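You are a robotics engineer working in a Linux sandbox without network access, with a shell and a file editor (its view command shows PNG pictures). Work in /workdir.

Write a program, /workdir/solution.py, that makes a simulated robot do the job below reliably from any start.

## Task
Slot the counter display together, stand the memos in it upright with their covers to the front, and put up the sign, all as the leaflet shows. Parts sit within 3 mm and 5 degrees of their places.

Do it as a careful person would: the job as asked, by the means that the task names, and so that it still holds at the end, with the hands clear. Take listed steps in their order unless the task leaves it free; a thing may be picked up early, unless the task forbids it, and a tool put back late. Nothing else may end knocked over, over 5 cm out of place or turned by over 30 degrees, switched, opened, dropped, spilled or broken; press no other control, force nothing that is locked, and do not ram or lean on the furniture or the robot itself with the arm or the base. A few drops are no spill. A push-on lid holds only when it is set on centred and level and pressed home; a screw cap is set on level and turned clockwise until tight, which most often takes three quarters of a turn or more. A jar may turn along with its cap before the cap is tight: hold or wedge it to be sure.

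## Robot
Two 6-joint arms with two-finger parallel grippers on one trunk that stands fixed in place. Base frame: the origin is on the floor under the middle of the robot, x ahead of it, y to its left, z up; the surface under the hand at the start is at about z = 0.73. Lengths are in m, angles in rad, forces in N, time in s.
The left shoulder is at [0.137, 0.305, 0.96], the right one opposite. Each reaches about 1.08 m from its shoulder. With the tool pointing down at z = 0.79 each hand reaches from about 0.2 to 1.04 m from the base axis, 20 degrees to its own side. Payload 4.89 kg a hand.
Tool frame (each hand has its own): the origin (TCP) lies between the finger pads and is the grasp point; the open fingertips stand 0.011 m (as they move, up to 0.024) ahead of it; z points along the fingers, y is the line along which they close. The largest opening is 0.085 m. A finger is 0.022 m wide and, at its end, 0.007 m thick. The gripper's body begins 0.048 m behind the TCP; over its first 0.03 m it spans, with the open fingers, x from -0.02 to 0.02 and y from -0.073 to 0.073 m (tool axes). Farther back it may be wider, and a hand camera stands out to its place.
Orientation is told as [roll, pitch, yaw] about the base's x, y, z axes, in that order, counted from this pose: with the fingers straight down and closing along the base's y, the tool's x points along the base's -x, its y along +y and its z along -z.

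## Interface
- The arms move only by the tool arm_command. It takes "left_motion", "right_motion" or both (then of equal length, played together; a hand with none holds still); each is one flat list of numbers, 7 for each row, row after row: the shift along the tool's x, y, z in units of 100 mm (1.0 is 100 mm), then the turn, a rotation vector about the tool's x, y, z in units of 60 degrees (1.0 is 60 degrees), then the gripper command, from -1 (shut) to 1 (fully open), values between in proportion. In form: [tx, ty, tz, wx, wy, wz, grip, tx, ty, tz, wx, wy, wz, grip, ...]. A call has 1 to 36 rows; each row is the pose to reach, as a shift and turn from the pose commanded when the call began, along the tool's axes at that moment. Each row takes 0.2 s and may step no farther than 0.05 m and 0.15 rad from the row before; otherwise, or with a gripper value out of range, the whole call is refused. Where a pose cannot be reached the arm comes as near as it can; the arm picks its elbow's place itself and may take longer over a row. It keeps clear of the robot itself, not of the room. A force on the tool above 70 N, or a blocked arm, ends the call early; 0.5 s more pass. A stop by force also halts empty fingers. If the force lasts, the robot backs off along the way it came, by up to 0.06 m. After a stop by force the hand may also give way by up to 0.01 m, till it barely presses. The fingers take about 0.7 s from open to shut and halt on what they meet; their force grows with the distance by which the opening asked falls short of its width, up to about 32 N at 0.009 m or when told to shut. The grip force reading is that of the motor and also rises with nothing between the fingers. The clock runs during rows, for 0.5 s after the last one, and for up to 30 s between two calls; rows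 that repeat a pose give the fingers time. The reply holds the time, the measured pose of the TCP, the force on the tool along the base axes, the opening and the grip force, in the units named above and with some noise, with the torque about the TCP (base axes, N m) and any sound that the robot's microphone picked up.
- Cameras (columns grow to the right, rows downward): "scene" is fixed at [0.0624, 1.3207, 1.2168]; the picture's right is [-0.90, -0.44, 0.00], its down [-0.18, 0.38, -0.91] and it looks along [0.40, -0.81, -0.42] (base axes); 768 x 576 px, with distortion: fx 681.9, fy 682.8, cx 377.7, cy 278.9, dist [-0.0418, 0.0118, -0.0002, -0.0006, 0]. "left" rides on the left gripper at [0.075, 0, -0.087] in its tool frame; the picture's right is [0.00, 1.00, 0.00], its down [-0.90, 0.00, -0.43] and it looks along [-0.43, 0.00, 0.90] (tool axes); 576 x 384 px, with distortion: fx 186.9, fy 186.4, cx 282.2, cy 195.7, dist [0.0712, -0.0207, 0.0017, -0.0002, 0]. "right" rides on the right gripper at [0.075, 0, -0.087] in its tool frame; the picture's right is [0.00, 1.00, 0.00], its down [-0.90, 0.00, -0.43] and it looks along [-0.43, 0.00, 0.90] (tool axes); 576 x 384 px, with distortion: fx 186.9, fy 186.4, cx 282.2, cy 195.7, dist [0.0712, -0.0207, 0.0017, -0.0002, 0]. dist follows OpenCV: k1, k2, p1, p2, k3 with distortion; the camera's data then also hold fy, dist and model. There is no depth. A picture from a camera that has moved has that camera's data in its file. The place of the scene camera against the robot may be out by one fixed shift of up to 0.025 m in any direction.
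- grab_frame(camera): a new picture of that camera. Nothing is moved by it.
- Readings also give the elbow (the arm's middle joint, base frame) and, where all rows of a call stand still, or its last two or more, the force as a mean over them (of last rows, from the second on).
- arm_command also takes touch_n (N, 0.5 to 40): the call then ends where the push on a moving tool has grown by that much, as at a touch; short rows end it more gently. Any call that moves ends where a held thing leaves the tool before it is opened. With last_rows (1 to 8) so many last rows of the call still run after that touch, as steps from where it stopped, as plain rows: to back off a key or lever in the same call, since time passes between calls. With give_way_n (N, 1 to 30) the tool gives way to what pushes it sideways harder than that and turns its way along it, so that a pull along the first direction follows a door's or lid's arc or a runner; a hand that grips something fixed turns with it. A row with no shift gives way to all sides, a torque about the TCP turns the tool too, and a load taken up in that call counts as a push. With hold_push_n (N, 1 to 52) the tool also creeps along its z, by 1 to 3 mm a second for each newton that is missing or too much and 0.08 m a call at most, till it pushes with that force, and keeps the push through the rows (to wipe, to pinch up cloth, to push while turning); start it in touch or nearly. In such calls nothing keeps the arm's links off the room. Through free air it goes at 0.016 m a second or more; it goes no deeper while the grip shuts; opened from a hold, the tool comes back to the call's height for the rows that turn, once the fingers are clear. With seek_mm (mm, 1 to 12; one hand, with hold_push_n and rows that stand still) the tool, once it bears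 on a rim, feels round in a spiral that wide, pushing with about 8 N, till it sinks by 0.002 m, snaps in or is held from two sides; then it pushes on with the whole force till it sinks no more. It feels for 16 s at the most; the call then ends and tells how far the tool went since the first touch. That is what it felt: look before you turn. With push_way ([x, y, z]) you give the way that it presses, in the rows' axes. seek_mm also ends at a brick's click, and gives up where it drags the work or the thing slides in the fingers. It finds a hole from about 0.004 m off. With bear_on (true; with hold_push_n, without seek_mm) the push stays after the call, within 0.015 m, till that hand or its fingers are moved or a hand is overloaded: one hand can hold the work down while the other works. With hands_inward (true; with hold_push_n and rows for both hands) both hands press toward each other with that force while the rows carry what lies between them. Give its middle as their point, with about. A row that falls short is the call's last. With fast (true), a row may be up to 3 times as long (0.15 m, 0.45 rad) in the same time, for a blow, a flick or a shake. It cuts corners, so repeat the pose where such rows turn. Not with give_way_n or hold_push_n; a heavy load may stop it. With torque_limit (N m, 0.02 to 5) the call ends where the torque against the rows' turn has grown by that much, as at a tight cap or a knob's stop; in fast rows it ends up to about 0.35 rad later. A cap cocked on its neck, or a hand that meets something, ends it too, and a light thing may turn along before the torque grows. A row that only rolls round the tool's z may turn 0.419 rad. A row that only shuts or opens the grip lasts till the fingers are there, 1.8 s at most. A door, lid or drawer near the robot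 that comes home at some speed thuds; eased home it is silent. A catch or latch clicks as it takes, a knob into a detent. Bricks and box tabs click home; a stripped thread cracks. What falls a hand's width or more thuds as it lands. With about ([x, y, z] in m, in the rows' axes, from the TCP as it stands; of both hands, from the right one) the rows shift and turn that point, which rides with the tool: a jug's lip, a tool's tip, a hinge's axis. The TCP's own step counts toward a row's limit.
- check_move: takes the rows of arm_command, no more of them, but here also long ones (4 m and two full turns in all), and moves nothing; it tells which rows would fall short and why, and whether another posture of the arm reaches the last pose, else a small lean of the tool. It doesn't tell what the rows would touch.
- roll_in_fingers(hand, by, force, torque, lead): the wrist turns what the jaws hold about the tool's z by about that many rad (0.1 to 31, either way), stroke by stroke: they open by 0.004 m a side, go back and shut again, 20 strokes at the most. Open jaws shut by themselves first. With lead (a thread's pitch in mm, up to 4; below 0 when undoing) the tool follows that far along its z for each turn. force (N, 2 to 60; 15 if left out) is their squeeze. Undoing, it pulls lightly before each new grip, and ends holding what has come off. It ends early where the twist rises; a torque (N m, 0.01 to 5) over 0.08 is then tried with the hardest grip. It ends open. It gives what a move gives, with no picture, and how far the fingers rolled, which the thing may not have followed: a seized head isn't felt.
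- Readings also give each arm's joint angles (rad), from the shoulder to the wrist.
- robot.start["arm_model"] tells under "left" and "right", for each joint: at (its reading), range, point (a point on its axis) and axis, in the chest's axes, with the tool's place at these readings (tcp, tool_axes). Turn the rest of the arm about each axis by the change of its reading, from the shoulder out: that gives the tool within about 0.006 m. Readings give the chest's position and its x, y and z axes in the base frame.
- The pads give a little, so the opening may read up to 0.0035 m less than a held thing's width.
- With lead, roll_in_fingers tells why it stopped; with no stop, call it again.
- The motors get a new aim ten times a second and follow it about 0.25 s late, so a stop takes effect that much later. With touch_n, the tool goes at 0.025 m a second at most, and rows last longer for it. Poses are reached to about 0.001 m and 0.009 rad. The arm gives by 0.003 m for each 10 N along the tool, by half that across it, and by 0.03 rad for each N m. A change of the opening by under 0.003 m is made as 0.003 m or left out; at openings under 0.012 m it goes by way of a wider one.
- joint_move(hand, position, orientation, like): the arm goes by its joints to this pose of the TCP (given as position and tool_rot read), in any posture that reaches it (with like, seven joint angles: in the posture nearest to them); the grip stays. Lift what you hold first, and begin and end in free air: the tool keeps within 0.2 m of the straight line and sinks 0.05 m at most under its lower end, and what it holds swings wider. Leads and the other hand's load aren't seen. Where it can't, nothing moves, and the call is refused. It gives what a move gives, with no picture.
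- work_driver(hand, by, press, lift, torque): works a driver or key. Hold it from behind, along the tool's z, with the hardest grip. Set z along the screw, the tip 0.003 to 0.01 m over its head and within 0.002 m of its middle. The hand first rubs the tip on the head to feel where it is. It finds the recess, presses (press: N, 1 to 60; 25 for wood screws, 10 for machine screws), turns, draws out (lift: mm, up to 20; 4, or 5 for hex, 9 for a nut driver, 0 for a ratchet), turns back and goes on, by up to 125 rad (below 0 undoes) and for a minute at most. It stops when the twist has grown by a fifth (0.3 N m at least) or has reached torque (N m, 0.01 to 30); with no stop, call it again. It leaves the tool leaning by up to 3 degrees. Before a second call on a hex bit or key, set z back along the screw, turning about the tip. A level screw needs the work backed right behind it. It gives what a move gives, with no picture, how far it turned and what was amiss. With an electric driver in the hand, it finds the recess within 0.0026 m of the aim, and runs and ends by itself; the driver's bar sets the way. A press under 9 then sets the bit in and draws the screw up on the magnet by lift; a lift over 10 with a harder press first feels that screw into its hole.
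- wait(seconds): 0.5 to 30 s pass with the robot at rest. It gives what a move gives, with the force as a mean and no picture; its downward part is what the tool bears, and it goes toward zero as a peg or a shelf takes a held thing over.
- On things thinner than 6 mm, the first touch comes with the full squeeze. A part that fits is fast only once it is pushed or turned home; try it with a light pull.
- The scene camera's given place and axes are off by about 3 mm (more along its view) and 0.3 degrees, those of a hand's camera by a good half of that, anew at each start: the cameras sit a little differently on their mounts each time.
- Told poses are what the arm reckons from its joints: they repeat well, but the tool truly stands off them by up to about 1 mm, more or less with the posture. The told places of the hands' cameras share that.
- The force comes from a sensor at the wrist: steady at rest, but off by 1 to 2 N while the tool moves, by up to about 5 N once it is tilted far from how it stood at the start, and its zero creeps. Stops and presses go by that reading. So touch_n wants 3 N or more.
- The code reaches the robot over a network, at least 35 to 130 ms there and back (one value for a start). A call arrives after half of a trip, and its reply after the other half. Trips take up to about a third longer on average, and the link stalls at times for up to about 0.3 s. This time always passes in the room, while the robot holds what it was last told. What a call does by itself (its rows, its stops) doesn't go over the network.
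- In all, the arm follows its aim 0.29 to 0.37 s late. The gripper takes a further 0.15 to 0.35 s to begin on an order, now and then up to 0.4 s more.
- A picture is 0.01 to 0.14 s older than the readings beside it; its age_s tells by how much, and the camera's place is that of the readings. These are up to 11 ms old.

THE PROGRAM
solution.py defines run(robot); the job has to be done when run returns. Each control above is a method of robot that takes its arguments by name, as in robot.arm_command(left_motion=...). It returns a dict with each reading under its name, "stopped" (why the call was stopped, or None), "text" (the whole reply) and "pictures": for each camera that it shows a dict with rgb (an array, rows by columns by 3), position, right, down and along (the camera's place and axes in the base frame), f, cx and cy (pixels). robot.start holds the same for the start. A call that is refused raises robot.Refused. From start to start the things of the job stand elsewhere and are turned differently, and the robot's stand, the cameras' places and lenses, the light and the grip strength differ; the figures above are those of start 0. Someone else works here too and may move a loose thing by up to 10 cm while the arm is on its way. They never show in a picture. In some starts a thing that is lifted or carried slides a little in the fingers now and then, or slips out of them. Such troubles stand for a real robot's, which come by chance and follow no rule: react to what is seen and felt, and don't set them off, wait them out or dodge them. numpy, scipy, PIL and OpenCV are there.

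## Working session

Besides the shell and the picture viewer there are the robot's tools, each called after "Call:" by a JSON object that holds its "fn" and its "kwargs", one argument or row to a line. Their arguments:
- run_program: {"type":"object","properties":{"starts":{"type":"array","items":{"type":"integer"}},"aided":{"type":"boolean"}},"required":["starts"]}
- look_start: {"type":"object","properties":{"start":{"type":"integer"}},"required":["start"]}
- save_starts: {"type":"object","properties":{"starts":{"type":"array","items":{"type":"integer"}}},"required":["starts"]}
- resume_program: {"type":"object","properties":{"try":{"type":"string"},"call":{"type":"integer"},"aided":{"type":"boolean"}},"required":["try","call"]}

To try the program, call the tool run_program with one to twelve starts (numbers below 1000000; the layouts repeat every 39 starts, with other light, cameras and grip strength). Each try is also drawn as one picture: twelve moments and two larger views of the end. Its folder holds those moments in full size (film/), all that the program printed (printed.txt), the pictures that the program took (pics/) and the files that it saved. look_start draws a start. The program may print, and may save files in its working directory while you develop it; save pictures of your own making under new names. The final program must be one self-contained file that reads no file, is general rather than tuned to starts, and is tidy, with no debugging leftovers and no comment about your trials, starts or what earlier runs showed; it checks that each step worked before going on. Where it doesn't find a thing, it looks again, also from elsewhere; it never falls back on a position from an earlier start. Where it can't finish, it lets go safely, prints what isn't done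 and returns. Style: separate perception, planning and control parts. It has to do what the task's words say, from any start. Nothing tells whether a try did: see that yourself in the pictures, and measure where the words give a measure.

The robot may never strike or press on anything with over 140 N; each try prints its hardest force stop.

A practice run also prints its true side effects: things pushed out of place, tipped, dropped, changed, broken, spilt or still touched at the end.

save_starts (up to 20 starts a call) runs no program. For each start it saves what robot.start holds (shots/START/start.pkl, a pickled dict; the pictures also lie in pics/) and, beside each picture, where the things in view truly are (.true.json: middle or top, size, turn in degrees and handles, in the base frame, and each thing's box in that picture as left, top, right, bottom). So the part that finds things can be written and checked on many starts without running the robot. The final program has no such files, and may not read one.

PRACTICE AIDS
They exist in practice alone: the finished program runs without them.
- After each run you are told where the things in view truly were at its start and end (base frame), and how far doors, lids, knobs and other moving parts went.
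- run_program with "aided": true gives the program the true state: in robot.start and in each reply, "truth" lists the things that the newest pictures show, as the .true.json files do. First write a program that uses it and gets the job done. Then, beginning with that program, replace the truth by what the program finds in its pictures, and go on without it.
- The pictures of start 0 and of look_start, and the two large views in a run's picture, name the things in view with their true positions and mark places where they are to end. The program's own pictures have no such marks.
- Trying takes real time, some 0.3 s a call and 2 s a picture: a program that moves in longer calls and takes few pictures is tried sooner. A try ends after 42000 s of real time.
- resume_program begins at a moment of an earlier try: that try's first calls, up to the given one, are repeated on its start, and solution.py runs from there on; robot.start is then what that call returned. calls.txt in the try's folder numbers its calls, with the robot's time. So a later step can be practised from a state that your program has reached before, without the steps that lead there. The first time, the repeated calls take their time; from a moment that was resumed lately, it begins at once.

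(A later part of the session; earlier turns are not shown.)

Call:
{"fn": "run_program", "kwargs": {
  "starts": [196,202,210,212,229,219,207,199,206,215,225,198]
}}

```text
start 196: the program ran to its end; ended at 670 s after 374 calls; force stops 0; side effects: w show rail2 is still touched; picture: runs/016_start196/film.png
truly, at the start (base frame, m): display base middle [0.832, -0.041, 0.766], turned 53.0 degrees; slotted upright middle [0.777, 0.08, 0.789], turned -153.0 degrees; slotted upright middle [0.741, 0.061, 0.789], turned -153.0 degrees; slotted upright middle [0.706, 0.043, 0.789], turned -153.0 degrees; slotted upright middle [0.67, 0.025, 0.789], turned -153.0 degrees; name rail middle [0.926, 0.202, 0.756], turned -50.0 degrees; slotted rail middle [0.954, 0.225, 0.756], turned -50.0 degrees; slotted rail middle [0.981, 0.248, 0.756], turned -50.0 degrees; slotted rail middle [1.009, 0.271, 0.756], turned -50.0 degrees; pocket memo middle [0.593, -0.221, 0.799], turned -136.0 degrees; pocket memo middle [0.479, -0.313, 0.799], turned -110.0 degrees; pocket memo middle [0.534, -0.161, 0.799], turned -136.0 degrees; pocket memo middle [0.557, -0.343, 0.799], turned -110.0 degrees; pocket memo middle [0.505, -0.131, 0.799], turned -136.0 degrees; pocket memo middle [0.623, -0.25, 0.799], turned -136.0 degrees; pocket memo middle [0.518, -0.328, 0.799], turned -110.0 degrees
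truly, at the end (base frame, m): display base middle [0.788, -0.051, 0.766], turned 48.0 degrees; slotted upright middle [0.7, -0.148, 0.787], turned 48.0 degrees; slotted upright middle [0.818, -0.018, 0.787], turned 47.0 degrees; slotted upright middle [0.878, 0.047, 0.787], turned 47.0 degrees; slotted upright middle [0.759, -0.084, 0.787], turned 48.0 degrees; name rail middle [0.81, -0.07, 0.762], turned 48.0 degrees; slotted rail middle [0.796, -0.057, 0.792], turned 48.0 degrees; slotted rail middle [0.781, -0.045, 0.886], turned 48.0 degrees; slotted rail middle [1.009, 0.272, 0.756], turned -50.0 degrees; pocket memo middle [0.593, -0.221, 0.799], turned -136.0 degrees; pocket memo middle [0.479, -0.313, 0.799], turned -110.0 degrees; pocket memo middle [0.534, -0.161, 0.799], turned -136.0 degrees; pocket memo middle [0.557, -0.343, 0.799], turned -110.0 degrees; pocket memo middle [0.505, -0.131, 0.799], turned -136.0 degrees; pocket memo middle [0.623, -0.25, 0.799], turned -136.0 degrees; pocket memo middle [0.518, -0.328, 0.799], turned -110.0 degrees
._r, name)(**kw); s._add(name, kw, r); return r
           ~~~~~~~~~~~~^^
Refused: row 1 steps farther than a row can; nothing moved

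start 202: the program ran to its end; ended at 1544 s after 896 calls; force stops 0; side effects: none; picture: runs/016_start202/film.png
truly, at the start (base frame, m): display base middle [0.827, -0.062, 0.766], turned -134.0 degrees; slotted upright middle [0.786, 0.094, 0.789], turned -159.0 degrees; slotted upright middle [0.749, 0.08, 0.789], turned -159.0 degrees; slotted upright middle [0.711, 0.065, 0.789], turned -159.0 degrees; slotted upright middle [0.674, 0.051, 0.789], turned -159.0 degrees; name rail middle [0.979, 0.16, 0.756], turned -68.0 degrees; slotted rail middle [1.013, 0.173, 0.756], turned -68.0 degrees; slotted rail middle [1.046, 0.186, 0.756], turned -68.0 degrees; slotted rail middle [1.079, 0.2, 0.756], turned -68.0 degrees; pocket memo middle [0.587, -0.175, 0.799], turned -123.0 degrees; pocket memo middle [0.386, -0.242, 0.799], turned -128.0 degrees; pocket memo middle [0.517, -0.129, 0.799], turned -123.0 degrees; pocket memo middle [0.452, -0.295, 0.799], turned -128.0 degrees; pocket memo middle [0.482, -0.106, 0.799], turned -123.0 degrees; pocket memo middle [0.622, -0.198, 0.799], turned -123.0 degrees; pocket memo middle [0.419, -0.269, 0.799], turned -128.0 degrees
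truly, at the end (base frame, m): display base middle [0.827, -0.062, 0.766], turned -134.0 degrees; slotted upright middle [0.919, 0.032, 0.787], turned -134.0 degrees; slotted upright middle [0.857, -0.03, 0.787], turned -134.0 degrees; slotted upright middle [0.734, -0.156, 0.787], turned -135.0 degrees; slotted upright middle [0.796, -0.093, 0.787], turned -134.0 degrees; name rail middle [0.806, -0.042, 0.762], turned -134.0 degrees; slotted rail middle [0.82, -0.055, 0.792], turned 46.0 degrees; slotted rail middle [0.833, -0.068, 0.822], turned 45.0 degrees; slotted rail middle [0.847, -0.082, 0.822], turned 46.0 degrees; pocket memo middle [0.874, 0.013, 0.805], turned -134.0 degrees; pocket memo middle [0.827, -0.064, 0.835], turned -134.0 degrees; pocket memo middle [0.765, -0.126, 0.835], turned -134.0 degrees; pocket memo middle [0.886, 0.001, 0.835], turned -134.0 degrees; pocket memo middle [0.812, -0.049, 0.805], turned -134.0 degrees; pocket memo middle [0.752, -0.112, 0.805], turned -134.0 degrees; pocket memo middle [0.901, -0.013, 0.865], turned -135.0 degrees
rail 3: the rail rack came along
rail 3: the part cannot be brought to its seat as it is held
The display is complete.

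start 210: the program ran to its end; ended at 843 s after 435 calls; force stops 0; side effects: none; picture: runs/016_start210/film.png
truly, at the start (base frame, m): display base middle [0.874, 0.03, 0.766], turned 39.0 degrees; slotted upright middle [0.815, 0.149, 0.789], turned -159.0 degrees; slotted upright middle [0.778, 0.134, 0.789], turned -159.0 degrees; slotted upright middle [0.74, 0.12, 0.789], turned -159.0 degrees; slotted upright middle [0.703, 0.106, 0.789], turned -159.0 degrees; name rail middle [1.032, 0.198, 0.756], turned -31.0 degrees; slotted rail middle [1.05, 0.229, 0.756], turned -31.0 degrees; slotted rail middle [1.069, 0.26, 0.756], turned -31.0 degrees; slotted rail middle [1.087, 0.291, 0.756], turned -31.0 degrees; pocket memo middle [0.72, -0.173, 0.799], turned -137.0 degrees; pocket memo middle [0.598, -0.196, 0.799], turned -166.0 degrees; pocket memo middle [0.663, -0.111, 0.799], turned -137.0 degrees; pocket memo middle [0.618, -0.278, 0.799], turned -166.0 degrees; pocket memo middle [0.634, -0.081, 0.799], turned -137.0 degrees; pocket memo middle [0.749, -0.203, 0.799], turned -137.0 degrees; pocket memo middle [0.608, -0.237, 0.799], turned -166.0 degrees
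truly, at the end (base frame, m): display base middle [0.837, 0.028, 0.766], turned 46.0 degrees; slotted upright middle [0.868, 0.06, 0.787], turned 46.0 degrees; slotted upright middle [0.929, 0.123, 0.787], turned 46.0 degrees; slotted upright middle [0.807, -0.004, 0.787], turned 46.0 degrees; slotted upright middle [0.746, -0.067, 0.787], turned 46.0 degrees; name rail middle [0.858, 0.008, 0.762], turned 46.0 degrees; slotted rail middle [0.844, 0.021, 0.792], turned 46.0 degrees; slotted rail middle [1.068, 0.259, 0.756], turned -30.0 degrees; slotted rail middle [1.086, 0.29, 0.756], turned -30.0 degrees; pocket memo middle [0.72, -0.173, 0.799], turned -137.0 degrees; pocket memo middle [0.598, -0.196, 0.799], turned -166.0 degrees; pocket memo middle [0.663, -0.111, 0.799], turned -137.0 degrees; pocket memo middle [0.618, -0.278, 0.799], turned -166.0 degrees; pocket memo middle [0.634, -0.081, 0.799], turned -137.0 degrees; pocket memo middle [0.749, -0.203, 0.799], turned -137.0 degrees; pocket memo middle [0.608, -0.237, 0.799], turned -166.0 degrees
base: the base has been moved
rail 1: the part does not sit in its place
rail 1: no hand can bring the part to its seat
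rail 1: no hand can bring the part to its seat
rail 1: no hand can bring the part to its seat
rail 1: no hand can bring the part to its seat
rail 1: no hand can bring the part to its seat
rail 1: no hand can bring the part to its seat
rail 1: no hand can bring the part to its seat
rail 1: no hand can bring the part to its seat
rail 1: no hand can bring the part to its seat
Not done: rail 1, rail 2, rail 3, orange memo of row 1, teal memo of row 1, purple memo of row 1, orange memo of row 2, teal memo of row 2, purple memo of row 2, orange memo of row 3, teal memo of row 3, purple memo of row 3, sign

start 212: the program ran to its end; ended at 852 s after 463 calls; force stops 0; side effects: none; picture: runs/016_start212/film.png
truly, at the start (base frame, m): display base middle [0.851, -0.114, 0.766], turned 48.0 degrees; slotted upright middle [0.832, 0.127, 0.789], turned -118.0 degrees; slotted upright middle [0.813, 0.092, 0.789], turned -118.0 degrees; slotted upright middle [0.795, 0.056, 0.789], turned -118.0 degrees; slotted upright middle [0.776, 0.021, 0.789], turned -118.0 degrees; name rail middle [0.993, 0.128, 0.756], turned -27.0 degrees; slotted rail middle [1.01, 0.16, 0.756], turned -27.0 degrees; slotted rail middle [1.026, 0.192, 0.756], turned -27.0 degrees; slotted rail middle [1.043, 0.224, 0.756], turned -27.0 degrees; pocket memo middle [0.635, -0.267, 0.799], turned -141.0 degrees; pocket memo middle [0.433, -0.279, 0.799], turned -131.0 degrees; pocket memo middle [0.582, -0.202, 0.799], turned -141.0 degrees; pocket memo middle [0.496, -0.334, 0.799], turned -131.0 degrees; pocket memo middle [0.555, -0.169, 0.799], turned -141.0 degrees; pocket memo middle [0.662, -0.299, 0.799], turned -141.0 degrees; pocket memo middle [0.464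, -0.307, 0.799], turned -131.0 degrees
truly, at the end (base frame, m): display base middle [0.81, -0.108, 0.766], turned 41.0 degrees; slotted upright middle [0.91, -0.021, 0.787], turned 41.0 degrees; slotted upright middle [0.843, -0.079, 0.787], turned 41.0 degrees; slotted upright middle [0.777, -0.137, 0.787], turned 41.0 degrees; slotted upright middle [0.711, -0.194, 0.787], turned 41.0 degrees; name rail middle [0.829, -0.129, 0.762], turned 41.0 degrees; slotted rail middle [1.01, 0.16, 0.756], turned -27.0 degrees; slotted rail middle [1.026, 0.192, 0.756], turned -27.0 degrees; slotted rail middle [1.043, 0.224, 0.756], turned -27.0 degrees; pocket memo middle [0.635, -0.267, 0.799], turned -141.0 degrees; pocket memo middle [0.433, -0.279, 0.799], turned -131.0 degrees; pocket memo middle [0.582, -0.202, 0.799], turned -141.0 degrees; pocket memo middle [0.496, -0.334, 0.799], turned -131.0 degrees; pocket memo middle [0.555, -0.169, 0.799], turned -141.0 degrees; pocket memo middle [0.662, -0.299, 0.799], turned -141.0 degrees; pocket memo middle [0.464, -0.307, 0.799], turned -131.0 degrees
survey: not found: leaflet
survey: not found: leaflet
survey: there is no free way for the arm
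name rail: the part does not sit in its place
name rail: no hand can bring the part to its seat
name rail: no hand can bring the part to its seat
name rail: no hand can bring the part to its seat
name rail: no hand can bring the part to its seat
name rail: no hand can bring the part to its seat
name rail: no hand can bring the part to its seat
name rail: no hand can bring the part to its seat
name rail: no hand can bring the part to its seat
name rail: no hand can bring the part to its seat
Not done: name rail, rail 1, rail 2, rail 3, orange memo of row 1, teal memo of row 1, purple memo of row 1, orange memo of row 2, teal memo of row 2, purple memo of row 2, orange memo of row 3, teal memo of row 3, purple memo of row 3, sign

start 229: the program ran to its end; ended at 875 s after 540 calls; force stops 0; side effects: none; picture: runs/016_start229/film.png
truly, at the start (base frame, m): display base middle [0.822, -0.141, 0.766], turned -154.0 degrees; slotted upright middle [0.764, 0.074, 0.789], turned -135.0 degrees; slotted upright middle [0.736, 0.046, 0.789], turned -135.0 degrees; slotted upright middle [0.708, 0.017, 0.789], turned -135.0 degrees; slotted upright middle [0.679, -0.011, 0.789], turned -135.0 degrees; name rail middle [1.026, 0.056, 0.756], turned -23.0 degrees; slotted rail middle [1.04, 0.089, 0.756], turned -23.0 degrees; slotted rail middle [1.055, 0.122, 0.756], turned -23.0 degrees; slotted rail middle [1.069, 0.155, 0.756], turned -23.0 degrees; pocket memo middle [0.637, -0.305, 0.799], turned -129.0 degrees; pocket memo middle [0.473, -0.36, 0.799], turned -155.0 degrees; pocket memo middle [0.572, -0.252, 0.799], turned -129.0 degrees; pocket memo middle [0.508, -0.436, 0.799], turned -155.0 degrees; pocket memo middle [0.54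, -0.225, 0.799], turned -129.0 degrees; pocket memo middle [0.67, -0.332, 0.799], turned -129.0 degrees; pocket memo middle [0.49, -0.398, 0.799], turned -155.0 degrees
truly, at the end (base frame, m): display base middle [0.822, -0.141, 0.766], turned -154.0 degrees; slotted upright middle [0.941, -0.083, 0.787], turned -154.0 degrees; slotted upright middle [0.783, -0.16, 0.787], turned -154.0 degrees; slotted upright middle [0.703, -0.198, 0.787], turned -155.0 degrees; slotted upright middle [0.862, -0.122, 0.787], turned -154.0 degrees; name rail middle [0.81, -0.115, 0.762], turned -154.0 degrees; slotted rail middle [0.827, -0.149, 0.822], turned 26.0 degrees; slotted rail middle [0.834, -0.166, 0.822], turned 26.0 degrees; slotted rail middle [0.818, -0.132, 0.793], turned 26.0 degrees; pocket memo middle [0.637, -0.305, 0.799], turned -129.0 degrees; pocket memo middle [0.473, -0.36, 0.799], turned -155.0 degrees; pocket memo middle [0.572, -0.252, 0.799], turned -129.0 degrees; pocket memo middle [0.508, -0.436, 0.799], turned -155.0 degrees; pocket memo middle [0.54, -0.225, 0.799], turned -129.0 degrees; pocket memo middle [0.67, -0.332, 0.799], turned -129.0 degrees; pocket memo middle [0.49, -0.398, 0.799], turned -155.0 degrees
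upright 1: the upright rack was hard to see
rail 3: the part does not sit in its place
rail 3: no hand can bring the part to its seat
rail 3: no hand can bring the part to its seat
rail 3: no hand can bring the part to its seat
rail 3: no hand can bring the part to its seat
rail 3: no hand can bring the part to its seat
rail 3: no hand can bring the part to its seat
rail 3: no hand can bring the part to its seat
rail 3: no hand can bring the part to its seat
rail 3: no hand can bring the part to its seat
Not done: rail 3, orange memo of row 1, teal memo of row 1, purple memo of row 1, orange memo of row 2, teal memo of row 2, purple memo of row 2, orange memo of row 3, teal memo of row 3, purple memo of row 3, sign

start 219: the program ran to its end; ended at 1394 s after 867 calls; force stops 0; side effects: none; picture: runs/016_start219/film.png
truly, at the start (base frame, m): display base middle [0.812, -0.104, 0.766], turned -159.0 degrees; slotted upright middle [0.72, 0.041, 0.789], turned -160.0 degrees; slotted upright middle [0.682, 0.027, 0.789], turned -160.0 degrees; slotted upright middle [0.645, 0.013, 0.789], turned -160.0 degrees; slotted upright middle [0.607, 0.0, 0.789], turned -160.0 degrees; name rail middle [0.963, 0.118, 0.756], turned -20.0 degrees; slotted rail middle [0.975, 0.152, 0.756], turned -20.0 degrees; slotted rail middle [0.988, 0.186, 0.756], turned -20.0 degrees; slotted rail middle [1.0, 0.22, 0.756], turned -20.0 degrees; pocket memo middle [0.626, -0.25, 0.799], turned -140.0 degrees; pocket memo middle [0.45, -0.266, 0.799], turned -154.0 degrees; pocket memo middle [0.572, -0.186, 0.799], turned -140.0 degrees; pocket memo middle [0.486, -0.342, 0.799], turned -154.0 degrees; pocket memo middle [0.545, -0.154, 0.799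], turned -140.0 degrees; pocket memo middle [0.653, -0.282, 0.799], turned -140.0 degrees; pocket memo middle [0.468, -0.304, 0.799], turned -154.0 degrees
truly, at the end (base frame, m): display base middle [0.776, -0.081, 0.766], turned -142.0 degrees; slotted upright middle [0.88, -0.001, 0.787], turned -142.0 degrees; slotted upright middle [0.81, -0.054, 0.787], turned -142.0 degrees; slotted upright middle [0.741, -0.108, 0.787], turned -143.0 degrees; slotted upright middle [0.671, -0.162, 0.787], turned -143.0 degrees; name rail middle [0.758, -0.059, 0.762], turned -142.0 degrees; slotted rail middle [0.781, -0.089, 0.822], turned 38.0 degrees; slotted rail middle [0.793, -0.104, 0.822], turned 38.0 degrees; slotted rail middle [0.77, -0.074, 0.792], turned 38.0 degrees; pocket memo middle [0.833, -0.014, 0.805], turned -142.0 degrees; pocket memo middle [0.776, -0.081, 0.835], turned -142.0 degrees; pocket memo middle [0.705, -0.136, 0.835], turned -142.0 degrees; pocket memo middle [0.856, -0.042, 0.865], turned -142.0 degrees; pocket memo middle [0.763, -0.067, 0.805], turned -142.0 degrees; pocket memo middle [0.693, -0.121, 0.805], turned -142.0 degrees; pocket memo middle [0.845, -0.028, 0.835], turned -142.0 degrees
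upright 3: the upright has left the fingers
upright 4: the upright has left the fingers
rail 1: the rail has left the fingers
The display is complete.

start 207: the program ran to its end; ended at 749 s after 481 calls; force stops 0; side effects: w show rack0 on the floor; w show sign on the floor; picture: runs/016_start207/film.png
truly, at the start (base frame, m): display base middle [0.817, -0.131, 0.766], turned -126.0 degrees; slotted upright middle [0.713, 0.023, 0.789], turned -120.0 degrees; slotted upright middle [0.693, -0.011, 0.789], turned -120.0 degrees; slotted upright middle [0.673, -0.046, 0.789], turned -120.0 degrees; slotted upright middle [0.654, -0.081, 0.789], turned -120.0 degrees; name rail middle [0.959, 0.105, 0.756], turned -34.0 degrees; slotted rail middle [0.979, 0.134, 0.756], turned -34.0 degrees; slotted rail middle [0.999, 0.164, 0.756], turned -34.0 degrees; slotted rail middle [1.02, 0.194, 0.756], turned -34.0 degrees; pocket memo middle [0.631, -0.309, 0.799], turned -144.0 degrees; pocket memo middle [0.522, -0.355, 0.799], turned -173.0 degrees; pocket memo middle [0.582, -0.241, 0.799], turned -144.0 degrees; pocket memo middle [0.533, -0.438, 0.799], turned -173.0 degrees; pocket memo middle [0.557, -0.207, 0.799], turned -144.0 degrees; pocket memo middle [0.655, -0.343, 0.799], turned -144.0 degrees; pocket memo middle [0.528, -0.397, 0.799], turned -173.0 degrees
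truly, at the end (base frame, m): display base middle [0.707, -0.249, 0.766], turned -60.0 degrees; slotted upright middle [0.641, -0.135, 0.794], turned -60.0 degrees; slotted upright middle [0.729, -0.287, 0.788], turned -61.0 degrees; slotted upright middle [0.773, -0.364, 0.787], turned -60.0 degrees; slotted upright middle [0.685, -0.211, 0.789], turned -60.0 degrees; name rail middle [0.682, -0.263, 0.765], turned -60.0 degrees; slotted rail middle [0.699, -0.254, 0.795], turned -60.0 degrees; slotted rail middle [1.0, 0.165, 0.756], turned -34.0 degrees; slotted rail middle [0.715, -0.244, 0.836], turned -60.0 degrees; pocket memo middle [0.631, -0.309, 0.799], turned -144.0 degrees; pocket memo middle [0.522, -0.355, 0.799], turned -173.0 degrees; pocket memo middle [0.582, -0.241, 0.799], turned -144.0 degrees; pocket memo middle [0.533, -0.438, 0.799], turned -173.0 degrees; pocket memo middle [0.557, -0.207, 0.799], turned -144.0 degrees; pocket memo middle [0.655, -0.343, 0.799], turned -144.0 degrees; pocket memo middle [0.528, -0.397, 0.799], turned -173.0 degrees
rail 2: the part does not sit in its place
rail 2: the rail has left the fingers

                                                                   ~~~~~~~~~~~~~~^^^^^^^^^^^^^^^
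  File "solution.py", line 2002, in carry_out
    self.find_fallen(step)
    ~~~~~~~~~~~~~~~~^^^^^^
  File "solution.py", line 1995, in find_fallen
    raise SystemError('dropped')
SystemError: dropped

start 199: the program ran to its end; ended at 1407 s after 840 calls; force stops 0; side effects: none; picture: runs/016_start199/film.png
truly, at the start (base frame, m): display base middle [0.563, 0.521, 0.766], turned 93.0 degrees; slotted upright middle [0.339, 0.683, 0.789], turned -72.0 degrees; slotted upright middle [0.352, 0.645, 0.789], turned -72.0 degrees; slotted upright middle [0.364, 0.607, 0.789], turned -72.0 degrees; slotted upright middle [0.376, 0.568, 0.789], turned -72.0 degrees; name rail middle [0.441, 0.783, 0.756], turned -4.0 degrees; slotted rail middle [0.443, 0.819, 0.756], turned -4.0 degrees; slotted rail middle [0.446, 0.855, 0.756], turned -4.0 degrees; slotted rail middle [0.449, 0.891, 0.756], turned -4.0 degrees; pocket memo middle [0.464, 0.281, 0.799], turned -85.0 degrees; pocket memo middle [0.325, 0.146, 0.799], turned -88.0 degrees; pocket memo middle [0.38, 0.274, 0.799], turned -85.0 degrees; pocket memo middle [0.409, 0.149, 0.799], turned -88.0 degrees; pocket memo middle [0.338, 0.27, 0.799], turned -85.0 degrees; pocket memo middle [0.506, 0.285, 0.799], turned -85.0 degrees; pocket memo middle [0.367, 0.147, 0.799], turned -88.0 degrees
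truly, at the end (base frame, m): display base middle [0.563, 0.521, 0.766], turned 93.0 degrees; slotted upright middle [0.57, 0.389, 0.787], turned 93.0 degrees; slotted upright middle [0.561, 0.565, 0.787], turned 93.0 degrees; slotted upright middle [0.556, 0.653, 0.787], turned 93.0 degrees; slotted upright middle [0.565, 0.477, 0.787], turned 93.0 degrees; name rail middle [0.591, 0.522, 0.762], turned 93.0 degrees; slotted rail middle [0.553, 0.521, 0.822], turned 93.0 degrees; slotted rail middle [0.535, 0.52, 0.822], turned 93.0 degrees; slotted rail middle [0.573, 0.521, 0.792], turned 93.0 degrees; pocket memo middle [0.558, 0.609, 0.835], turned 93.0 degrees; pocket memo middle [0.549, 0.431, 0.865], turned 93.0 degrees; pocket memo middle [0.577, 0.61, 0.805], turned 93.0 degrees; pocket memo middle [0.568, 0.432, 0.835], turned 93.0 degrees; pocket memo middle [0.544, 0.519, 0.865], turned 93.0 degrees; pocket memo middle [0.539, 0.609, 0.865], turned 93.0 degrees; flag sign middle [0.554, 0.701, 0.805], turned 93.0 degrees
The display is complete.

start 206: the program ran to its end; ended at 1331 s after 808 calls; force stops 0; side effects: none; picture: runs/016_start206/film.png
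truly, at the start (base frame, m): display base middle [0.485, 0.506, 0.766], turned -74.0 degrees; slotted upright middle [0.339, 0.519, 0.789], turned -102.0 degrees; slotted upright middle [0.331, 0.479, 0.789], turned -102.0 degrees; slotted upright middle [0.323, 0.44, 0.789], turned -102.0 degrees; slotted upright middle [0.315, 0.401, 0.789], turned -102.0 degrees; name rail middle [0.573, 0.763, 0.756], turned 25.0 degrees; slotted rail middle [0.558, 0.795, 0.756], turned 25.0 degrees; slotted rail middle [0.543, 0.828, 0.756], turned 25.0 degrees; slotted rail middle [0.528, 0.861, 0.756], turned 25.0 degrees; pocket memo middle [0.418, 0.245, 0.799], turned -76.0 degrees; pocket memo middle [0.382, 0.099, 0.799], turned -94.0 degrees; pocket memo middle [0.337, 0.225, 0.799], turned -76.0 degrees; pocket memo middle [0.465, 0.093, 0.799], turned -94.0 degrees; pocket memo middle [0.296, 0.215, 0.799], turned -76.0 degrees; pocket memo middle [0.459, 0.255, 0.799], turned -76.0 degrees; pocket memo middle [0.423, 0.096, 0.799], turned -94.0 degrees
truly, at the end (base frame, m): display base middle [0.485, 0.506, 0.766], turned -74.0 degrees; slotted upright middle [0.449, 0.633, 0.787], turned -74.0 degrees; slotted upright middle [0.497, 0.464, 0.787], turned -74.0 degrees; slotted upright middle [0.522, 0.379, 0.787], turned -74.0 degrees; slotted upright middle [0.473, 0.548, 0.787], turned -74.0 degrees; name rail middle [0.457, 0.498, 0.762], turned -74.0 degrees; slotted rail middle [0.494, 0.508, 0.822], turned -74.0 degrees; slotted rail middle [0.513, 0.513, 0.822], turned -74.0 degrees; slotted rail middle [0.476, 0.503, 0.792], turned -74.0 degrees; pocket memo middle [0.442, 0.586, 0.805], turned -74.0 degrees; pocket memo middle [0.485, 0.505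, 0.835], turned -73.0 degrees; pocket memo middle [0.51, 0.422, 0.835], turned -74.0 degrees; pocket memo middle [0.479, 0.595, 0.865], turned -73.0 degrees; pocket memo middle [0.467, 0.501, 0.805], turned -73.0 degrees; pocket memo middle [0.491, 0.416, 0.805], turned -74.0 degrees; pocket memo middle [0.46, 0.591, 0.835], turned -73.0 degrees
The display is complete.

start 215: the program ran to its end; ended at 256 s after 133 calls; force stops 0; side effects: w show upright3 is still touched; picture: runs/016_start215/film.png
truly, at the start (base frame, m): display base middle [0.48, 0.508, 0.766], turned 95.0 degrees; slotted upright middle [0.278, 0.559, 0.789], turned -72.0 degrees; slotted upright middle [0.291, 0.521, 0.789], turned -72.0 degrees; slotted upright middle [0.303, 0.483, 0.789], turned -72.0 degrees; slotted upright middle [0.315, 0.445, 0.789], turned -72.0 degrees; name rail middle [0.462, 0.734, 0.756], turned 13.0 degrees; slotted rail middle [0.454, 0.769, 0.756], turned 13.0 degrees; slotted rail middle [0.446, 0.804, 0.756], turned 13.0 degrees; slotted rail middle [0.437, 0.839, 0.756], turned 13.0 degrees; pocket memo middle [0.511, 0.258, 0.799], turned -79.0 degrees; pocket memo middle [0.324, 0.041, 0.799], turned -60.0 degrees; pocket memo middle [0.428, 0.242, 0.799], turned -79.0 degrees; pocket memo middle [0.397, 0.082, 0.799], turned -60.0 degrees; pocket memo middle [0.387, 0.234, 0.799], turned -79.0 degrees; pocket memo middle [0.552, 0.266, 0.799], turned -79.0 degrees; pocket memo middle [0.361, 0.061, 0.799], turned -60.0 degrees
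truly, at the end (base frame, m): display base middle [0.48, 0.508, 0.766], turned 95.0 degrees; slotted upright middle [0.49, 0.376, 0.787], turned 95.0 degrees; slotted upright middle [0.291, 0.52, 0.789], turned -72.0 degrees; slotted upright middle [0.303, 0.482, 0.789], turned -72.0 degrees; slotted upright middle [0.237, 0.47, 1.118], turned 102.0 degrees; name rail middle [0.462, 0.734, 0.756], turned 13.0 degrees; pocket memo middle [0.511, 0.258, 0.799], turned -79.0 degrees; pocket memo middle [0.324, 0.041, 0.799], turned -60.0 degrees; pocket memo middle [0.428, 0.242, 0.799], turned -79.0 degrees; pocket memo middle [0.397, 0.082, 0.799], turned -60.0 degrees; pocket memo middle [0.387, 0.234, 0.799], turned -79.0 degrees; pocket memo middle [0.552, 0.266, 0.799], turned -79.0 degrees; pocket memo middle [0.361, 0.061, 0.799], turned -60.0 degrees; pocket memo middle [0.434, 0.103, 0.799], turned -60.0 degrees; pocket memo middle [0.47, 0.25, 0.799], turned -79.0 degrees; flag sign middle [0.336, 0.383, 0.797], turned -72.0 degrees
upright 1: the short memo rack was hard to see
._r, name)(**kw); s._add(name, kw, r); return r
           ~~~~~~~~~~~~^^
Refused: row 1 steps farther than a row can; nothing moved

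start 225: the program ran to its end; ended at 1462 s after 860 calls; force stops 0; side effects: none; picture: runs/016_start225/film.png
truly, at the start (base frame, m): display base middle [0.567, 0.51, 0.766], turned 125.0 degrees; slotted upright middle [0.359, 0.538, 0.789], turned -88.0 degrees; slotted upright middle [0.36, 0.498, 0.789], turned -88.0 degrees; slotted upright middle [0.362, 0.458, 0.789], turned -88.0 degrees; slotted upright middle [0.364, 0.418, 0.789], turned -88.0 degrees; name rail middle [0.522, 0.745, 0.756], turned 20.0 degrees; slotted rail middle [0.51, 0.778, 0.756], turned 20.0 degrees; slotted rail middle [0.497, 0.812, 0.756], turned 20.0 degrees; slotted rail middle [0.485, 0.846, 0.756], turned 20.0 degrees; pocket memo middle [0.588, 0.236, 0.799], turned -106.0 degrees; pocket memo middle [0.428, 0.099, 0.799], turned -116.0 degrees; pocket memo middle [0.508, 0.26, 0.799], turned -106.0 degrees; pocket memo middle [0.503, 0.062, 0.799], turned -116.0 degrees; pocket memo middle [0.467, 0.272, 0.799], turned -106.0 degrees; pocket memo middle [0.628, 0.225, 0.799], turned -106.0 degrees; pocket memo middle [0.465, 0.08, 0.799], turned -116.0 degrees
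truly, at the end (base frame, m): display base middle [0.567, 0.51, 0.766], turned 125.0 degrees; slotted upright middle [0.642, 0.402, 0.787], turned 125.0 degrees; slotted upright middle [0.542, 0.546, 0.787], turned 124.0 degrees; slotted upright middle [0.492, 0.619, 0.787], turned 125.0 degrees; slotted upright middle [0.592, 0.474, 0.787], turned 125.0 degrees; name rail middle [0.59, 0.526, 0.762], turned 125.0 degrees; slotted rail middle [0.559, 0.505, 0.822], turned 125.0 degrees; slotted rail middle [0.543, 0.494, 0.822], turned 125.0 degrees; slotted rail middle [0.575, 0.516, 0.792], turned 125.0 degrees; pocket memo middle [0.633, 0.448, 0.805], turned 125.0 degrees; pocket memo middle [0.567, 0.51, 0.835], turned 125.0 degrees; pocket memo middle [0.516, 0.582, 0.835], turned 125.0 degrees; pocket memo middle [0.603, 0.428, 0.865], turned 125.0 degrees; pocket memo middle [0.581, 0.521, 0.805], turned 125.0 degrees; pocket memo middle [0.532, 0.593, 0.805], turned 125.0 degrees; pocket memo middle [0.617, 0.438, 0.835], turned 125.0 degrees
The display is complete.

start 198: the program ran to its end; ended at 1211 s after 768 calls; force stops 0; side effects: none; picture: runs/016_start198/film.png
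truly, at the start (base frame, m): display base middle [0.774, 0.092, 0.766], turned -152.0 degrees; slotted upright middle [0.725, 0.265, 0.789], turned -142.0 degrees; slotted upright middle [0.693, 0.24, 0.789], turned -142.0 degrees; slotted upright middle [0.662, 0.215, 0.789], turned -142.0 degrees; slotted upright middle [0.631, 0.19, 0.789], turned -142.0 degrees; name rail middle [1.047, 0.223, 0.756], turned -25.0 degrees; slotted rail middle [1.062, 0.256, 0.756], turned -25.0 degrees; slotted rail middle [1.077, 0.288, 0.756], turned -25.0 degrees; slotted rail middle [1.092, 0.321, 0.756], turned -25.0 degrees; pocket memo middle [0.6, -0.059, 0.799], turned -132.0 degrees; pocket memo middle [0.402, -0.044, 0.799], turned -135.0 degrees; pocket memo middle [0.537, -0.003, 0.799], turned -132.0 degrees; pocket memo middle [0.461, -0.104, 0.799], turned -135.0 degrees; pocket memo middle [0.506, 0.025, 0.799], turned -132.0 degrees; pocket memo middle [0.631, -0.087, 0.799], turned -132.0 degrees; pocket memo middle [0.431, -0.074, 0.799], turned -135.0 degrees
truly, at the end (base frame, m): display base middle [0.774, 0.092, 0.766], turned -152.0 degrees; slotted upright middle [0.891, 0.154, 0.787], turned -152.0 degrees; slotted upright middle [0.735, 0.071, 0.787], turned -152.0 degrees; slotted upright middle [0.658, 0.03, 0.787], turned -153.0 degrees; slotted upright middle [0.813, 0.112, 0.787], turned -153.0 degrees; name rail middle [0.761, 0.117, 0.762], turned -152.0 degrees; slotted rail middle [0.779, 0.083, 0.822], turned 28.0 degrees; slotted rail middle [0.788, 0.067, 0.822], turned 28.0 degrees; slotted rail middle [0.77, 0.1, 0.792], turned 28.0 degrees; pocket memo middle [0.844, 0.149, 0.805], turned -152.0 degrees; pocket memo middle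 [0.775, 0.092, 0.835], turned -152.0 degrees; pocket memo middle [0.695, 0.05, 0.835], turned -152.0 degrees; pocket memo middle [0.861, 0.118, 0.865], turned -152.0 degrees; pocket memo middle [0.765, 0.109, 0.805], turned -152.0 degrees; pocket memo middle [0.688, 0.066, 0.805], turned -152.0 degrees; pocket memo middle [0.853, 0.133, 0.835], turned -152.0 degrees
The display is complete.
```

```bash
cd /workdir && wc -l src/*.py && ls runs | tail -20
```

```text
   252 src/a_geometry.py
   239 src/b_kit.py
   239 src/c_vision.py
    82 src/d_survey.py
   203 src/e_scene.py
   412 src/f_planning.py
   139 src/g_control.py
   517 src/h_job.py
    85 src/kin.py
  2168 total
015_start156
015_start157
015_start158
015_start159
015_start160
015_start163
015_start167
015_start168
016_start196
016_start198
016_start199
016_start202
016_start206
016_start207
016_start210
016_start212
016_start215
016_start219
016_start225
016_start229
```

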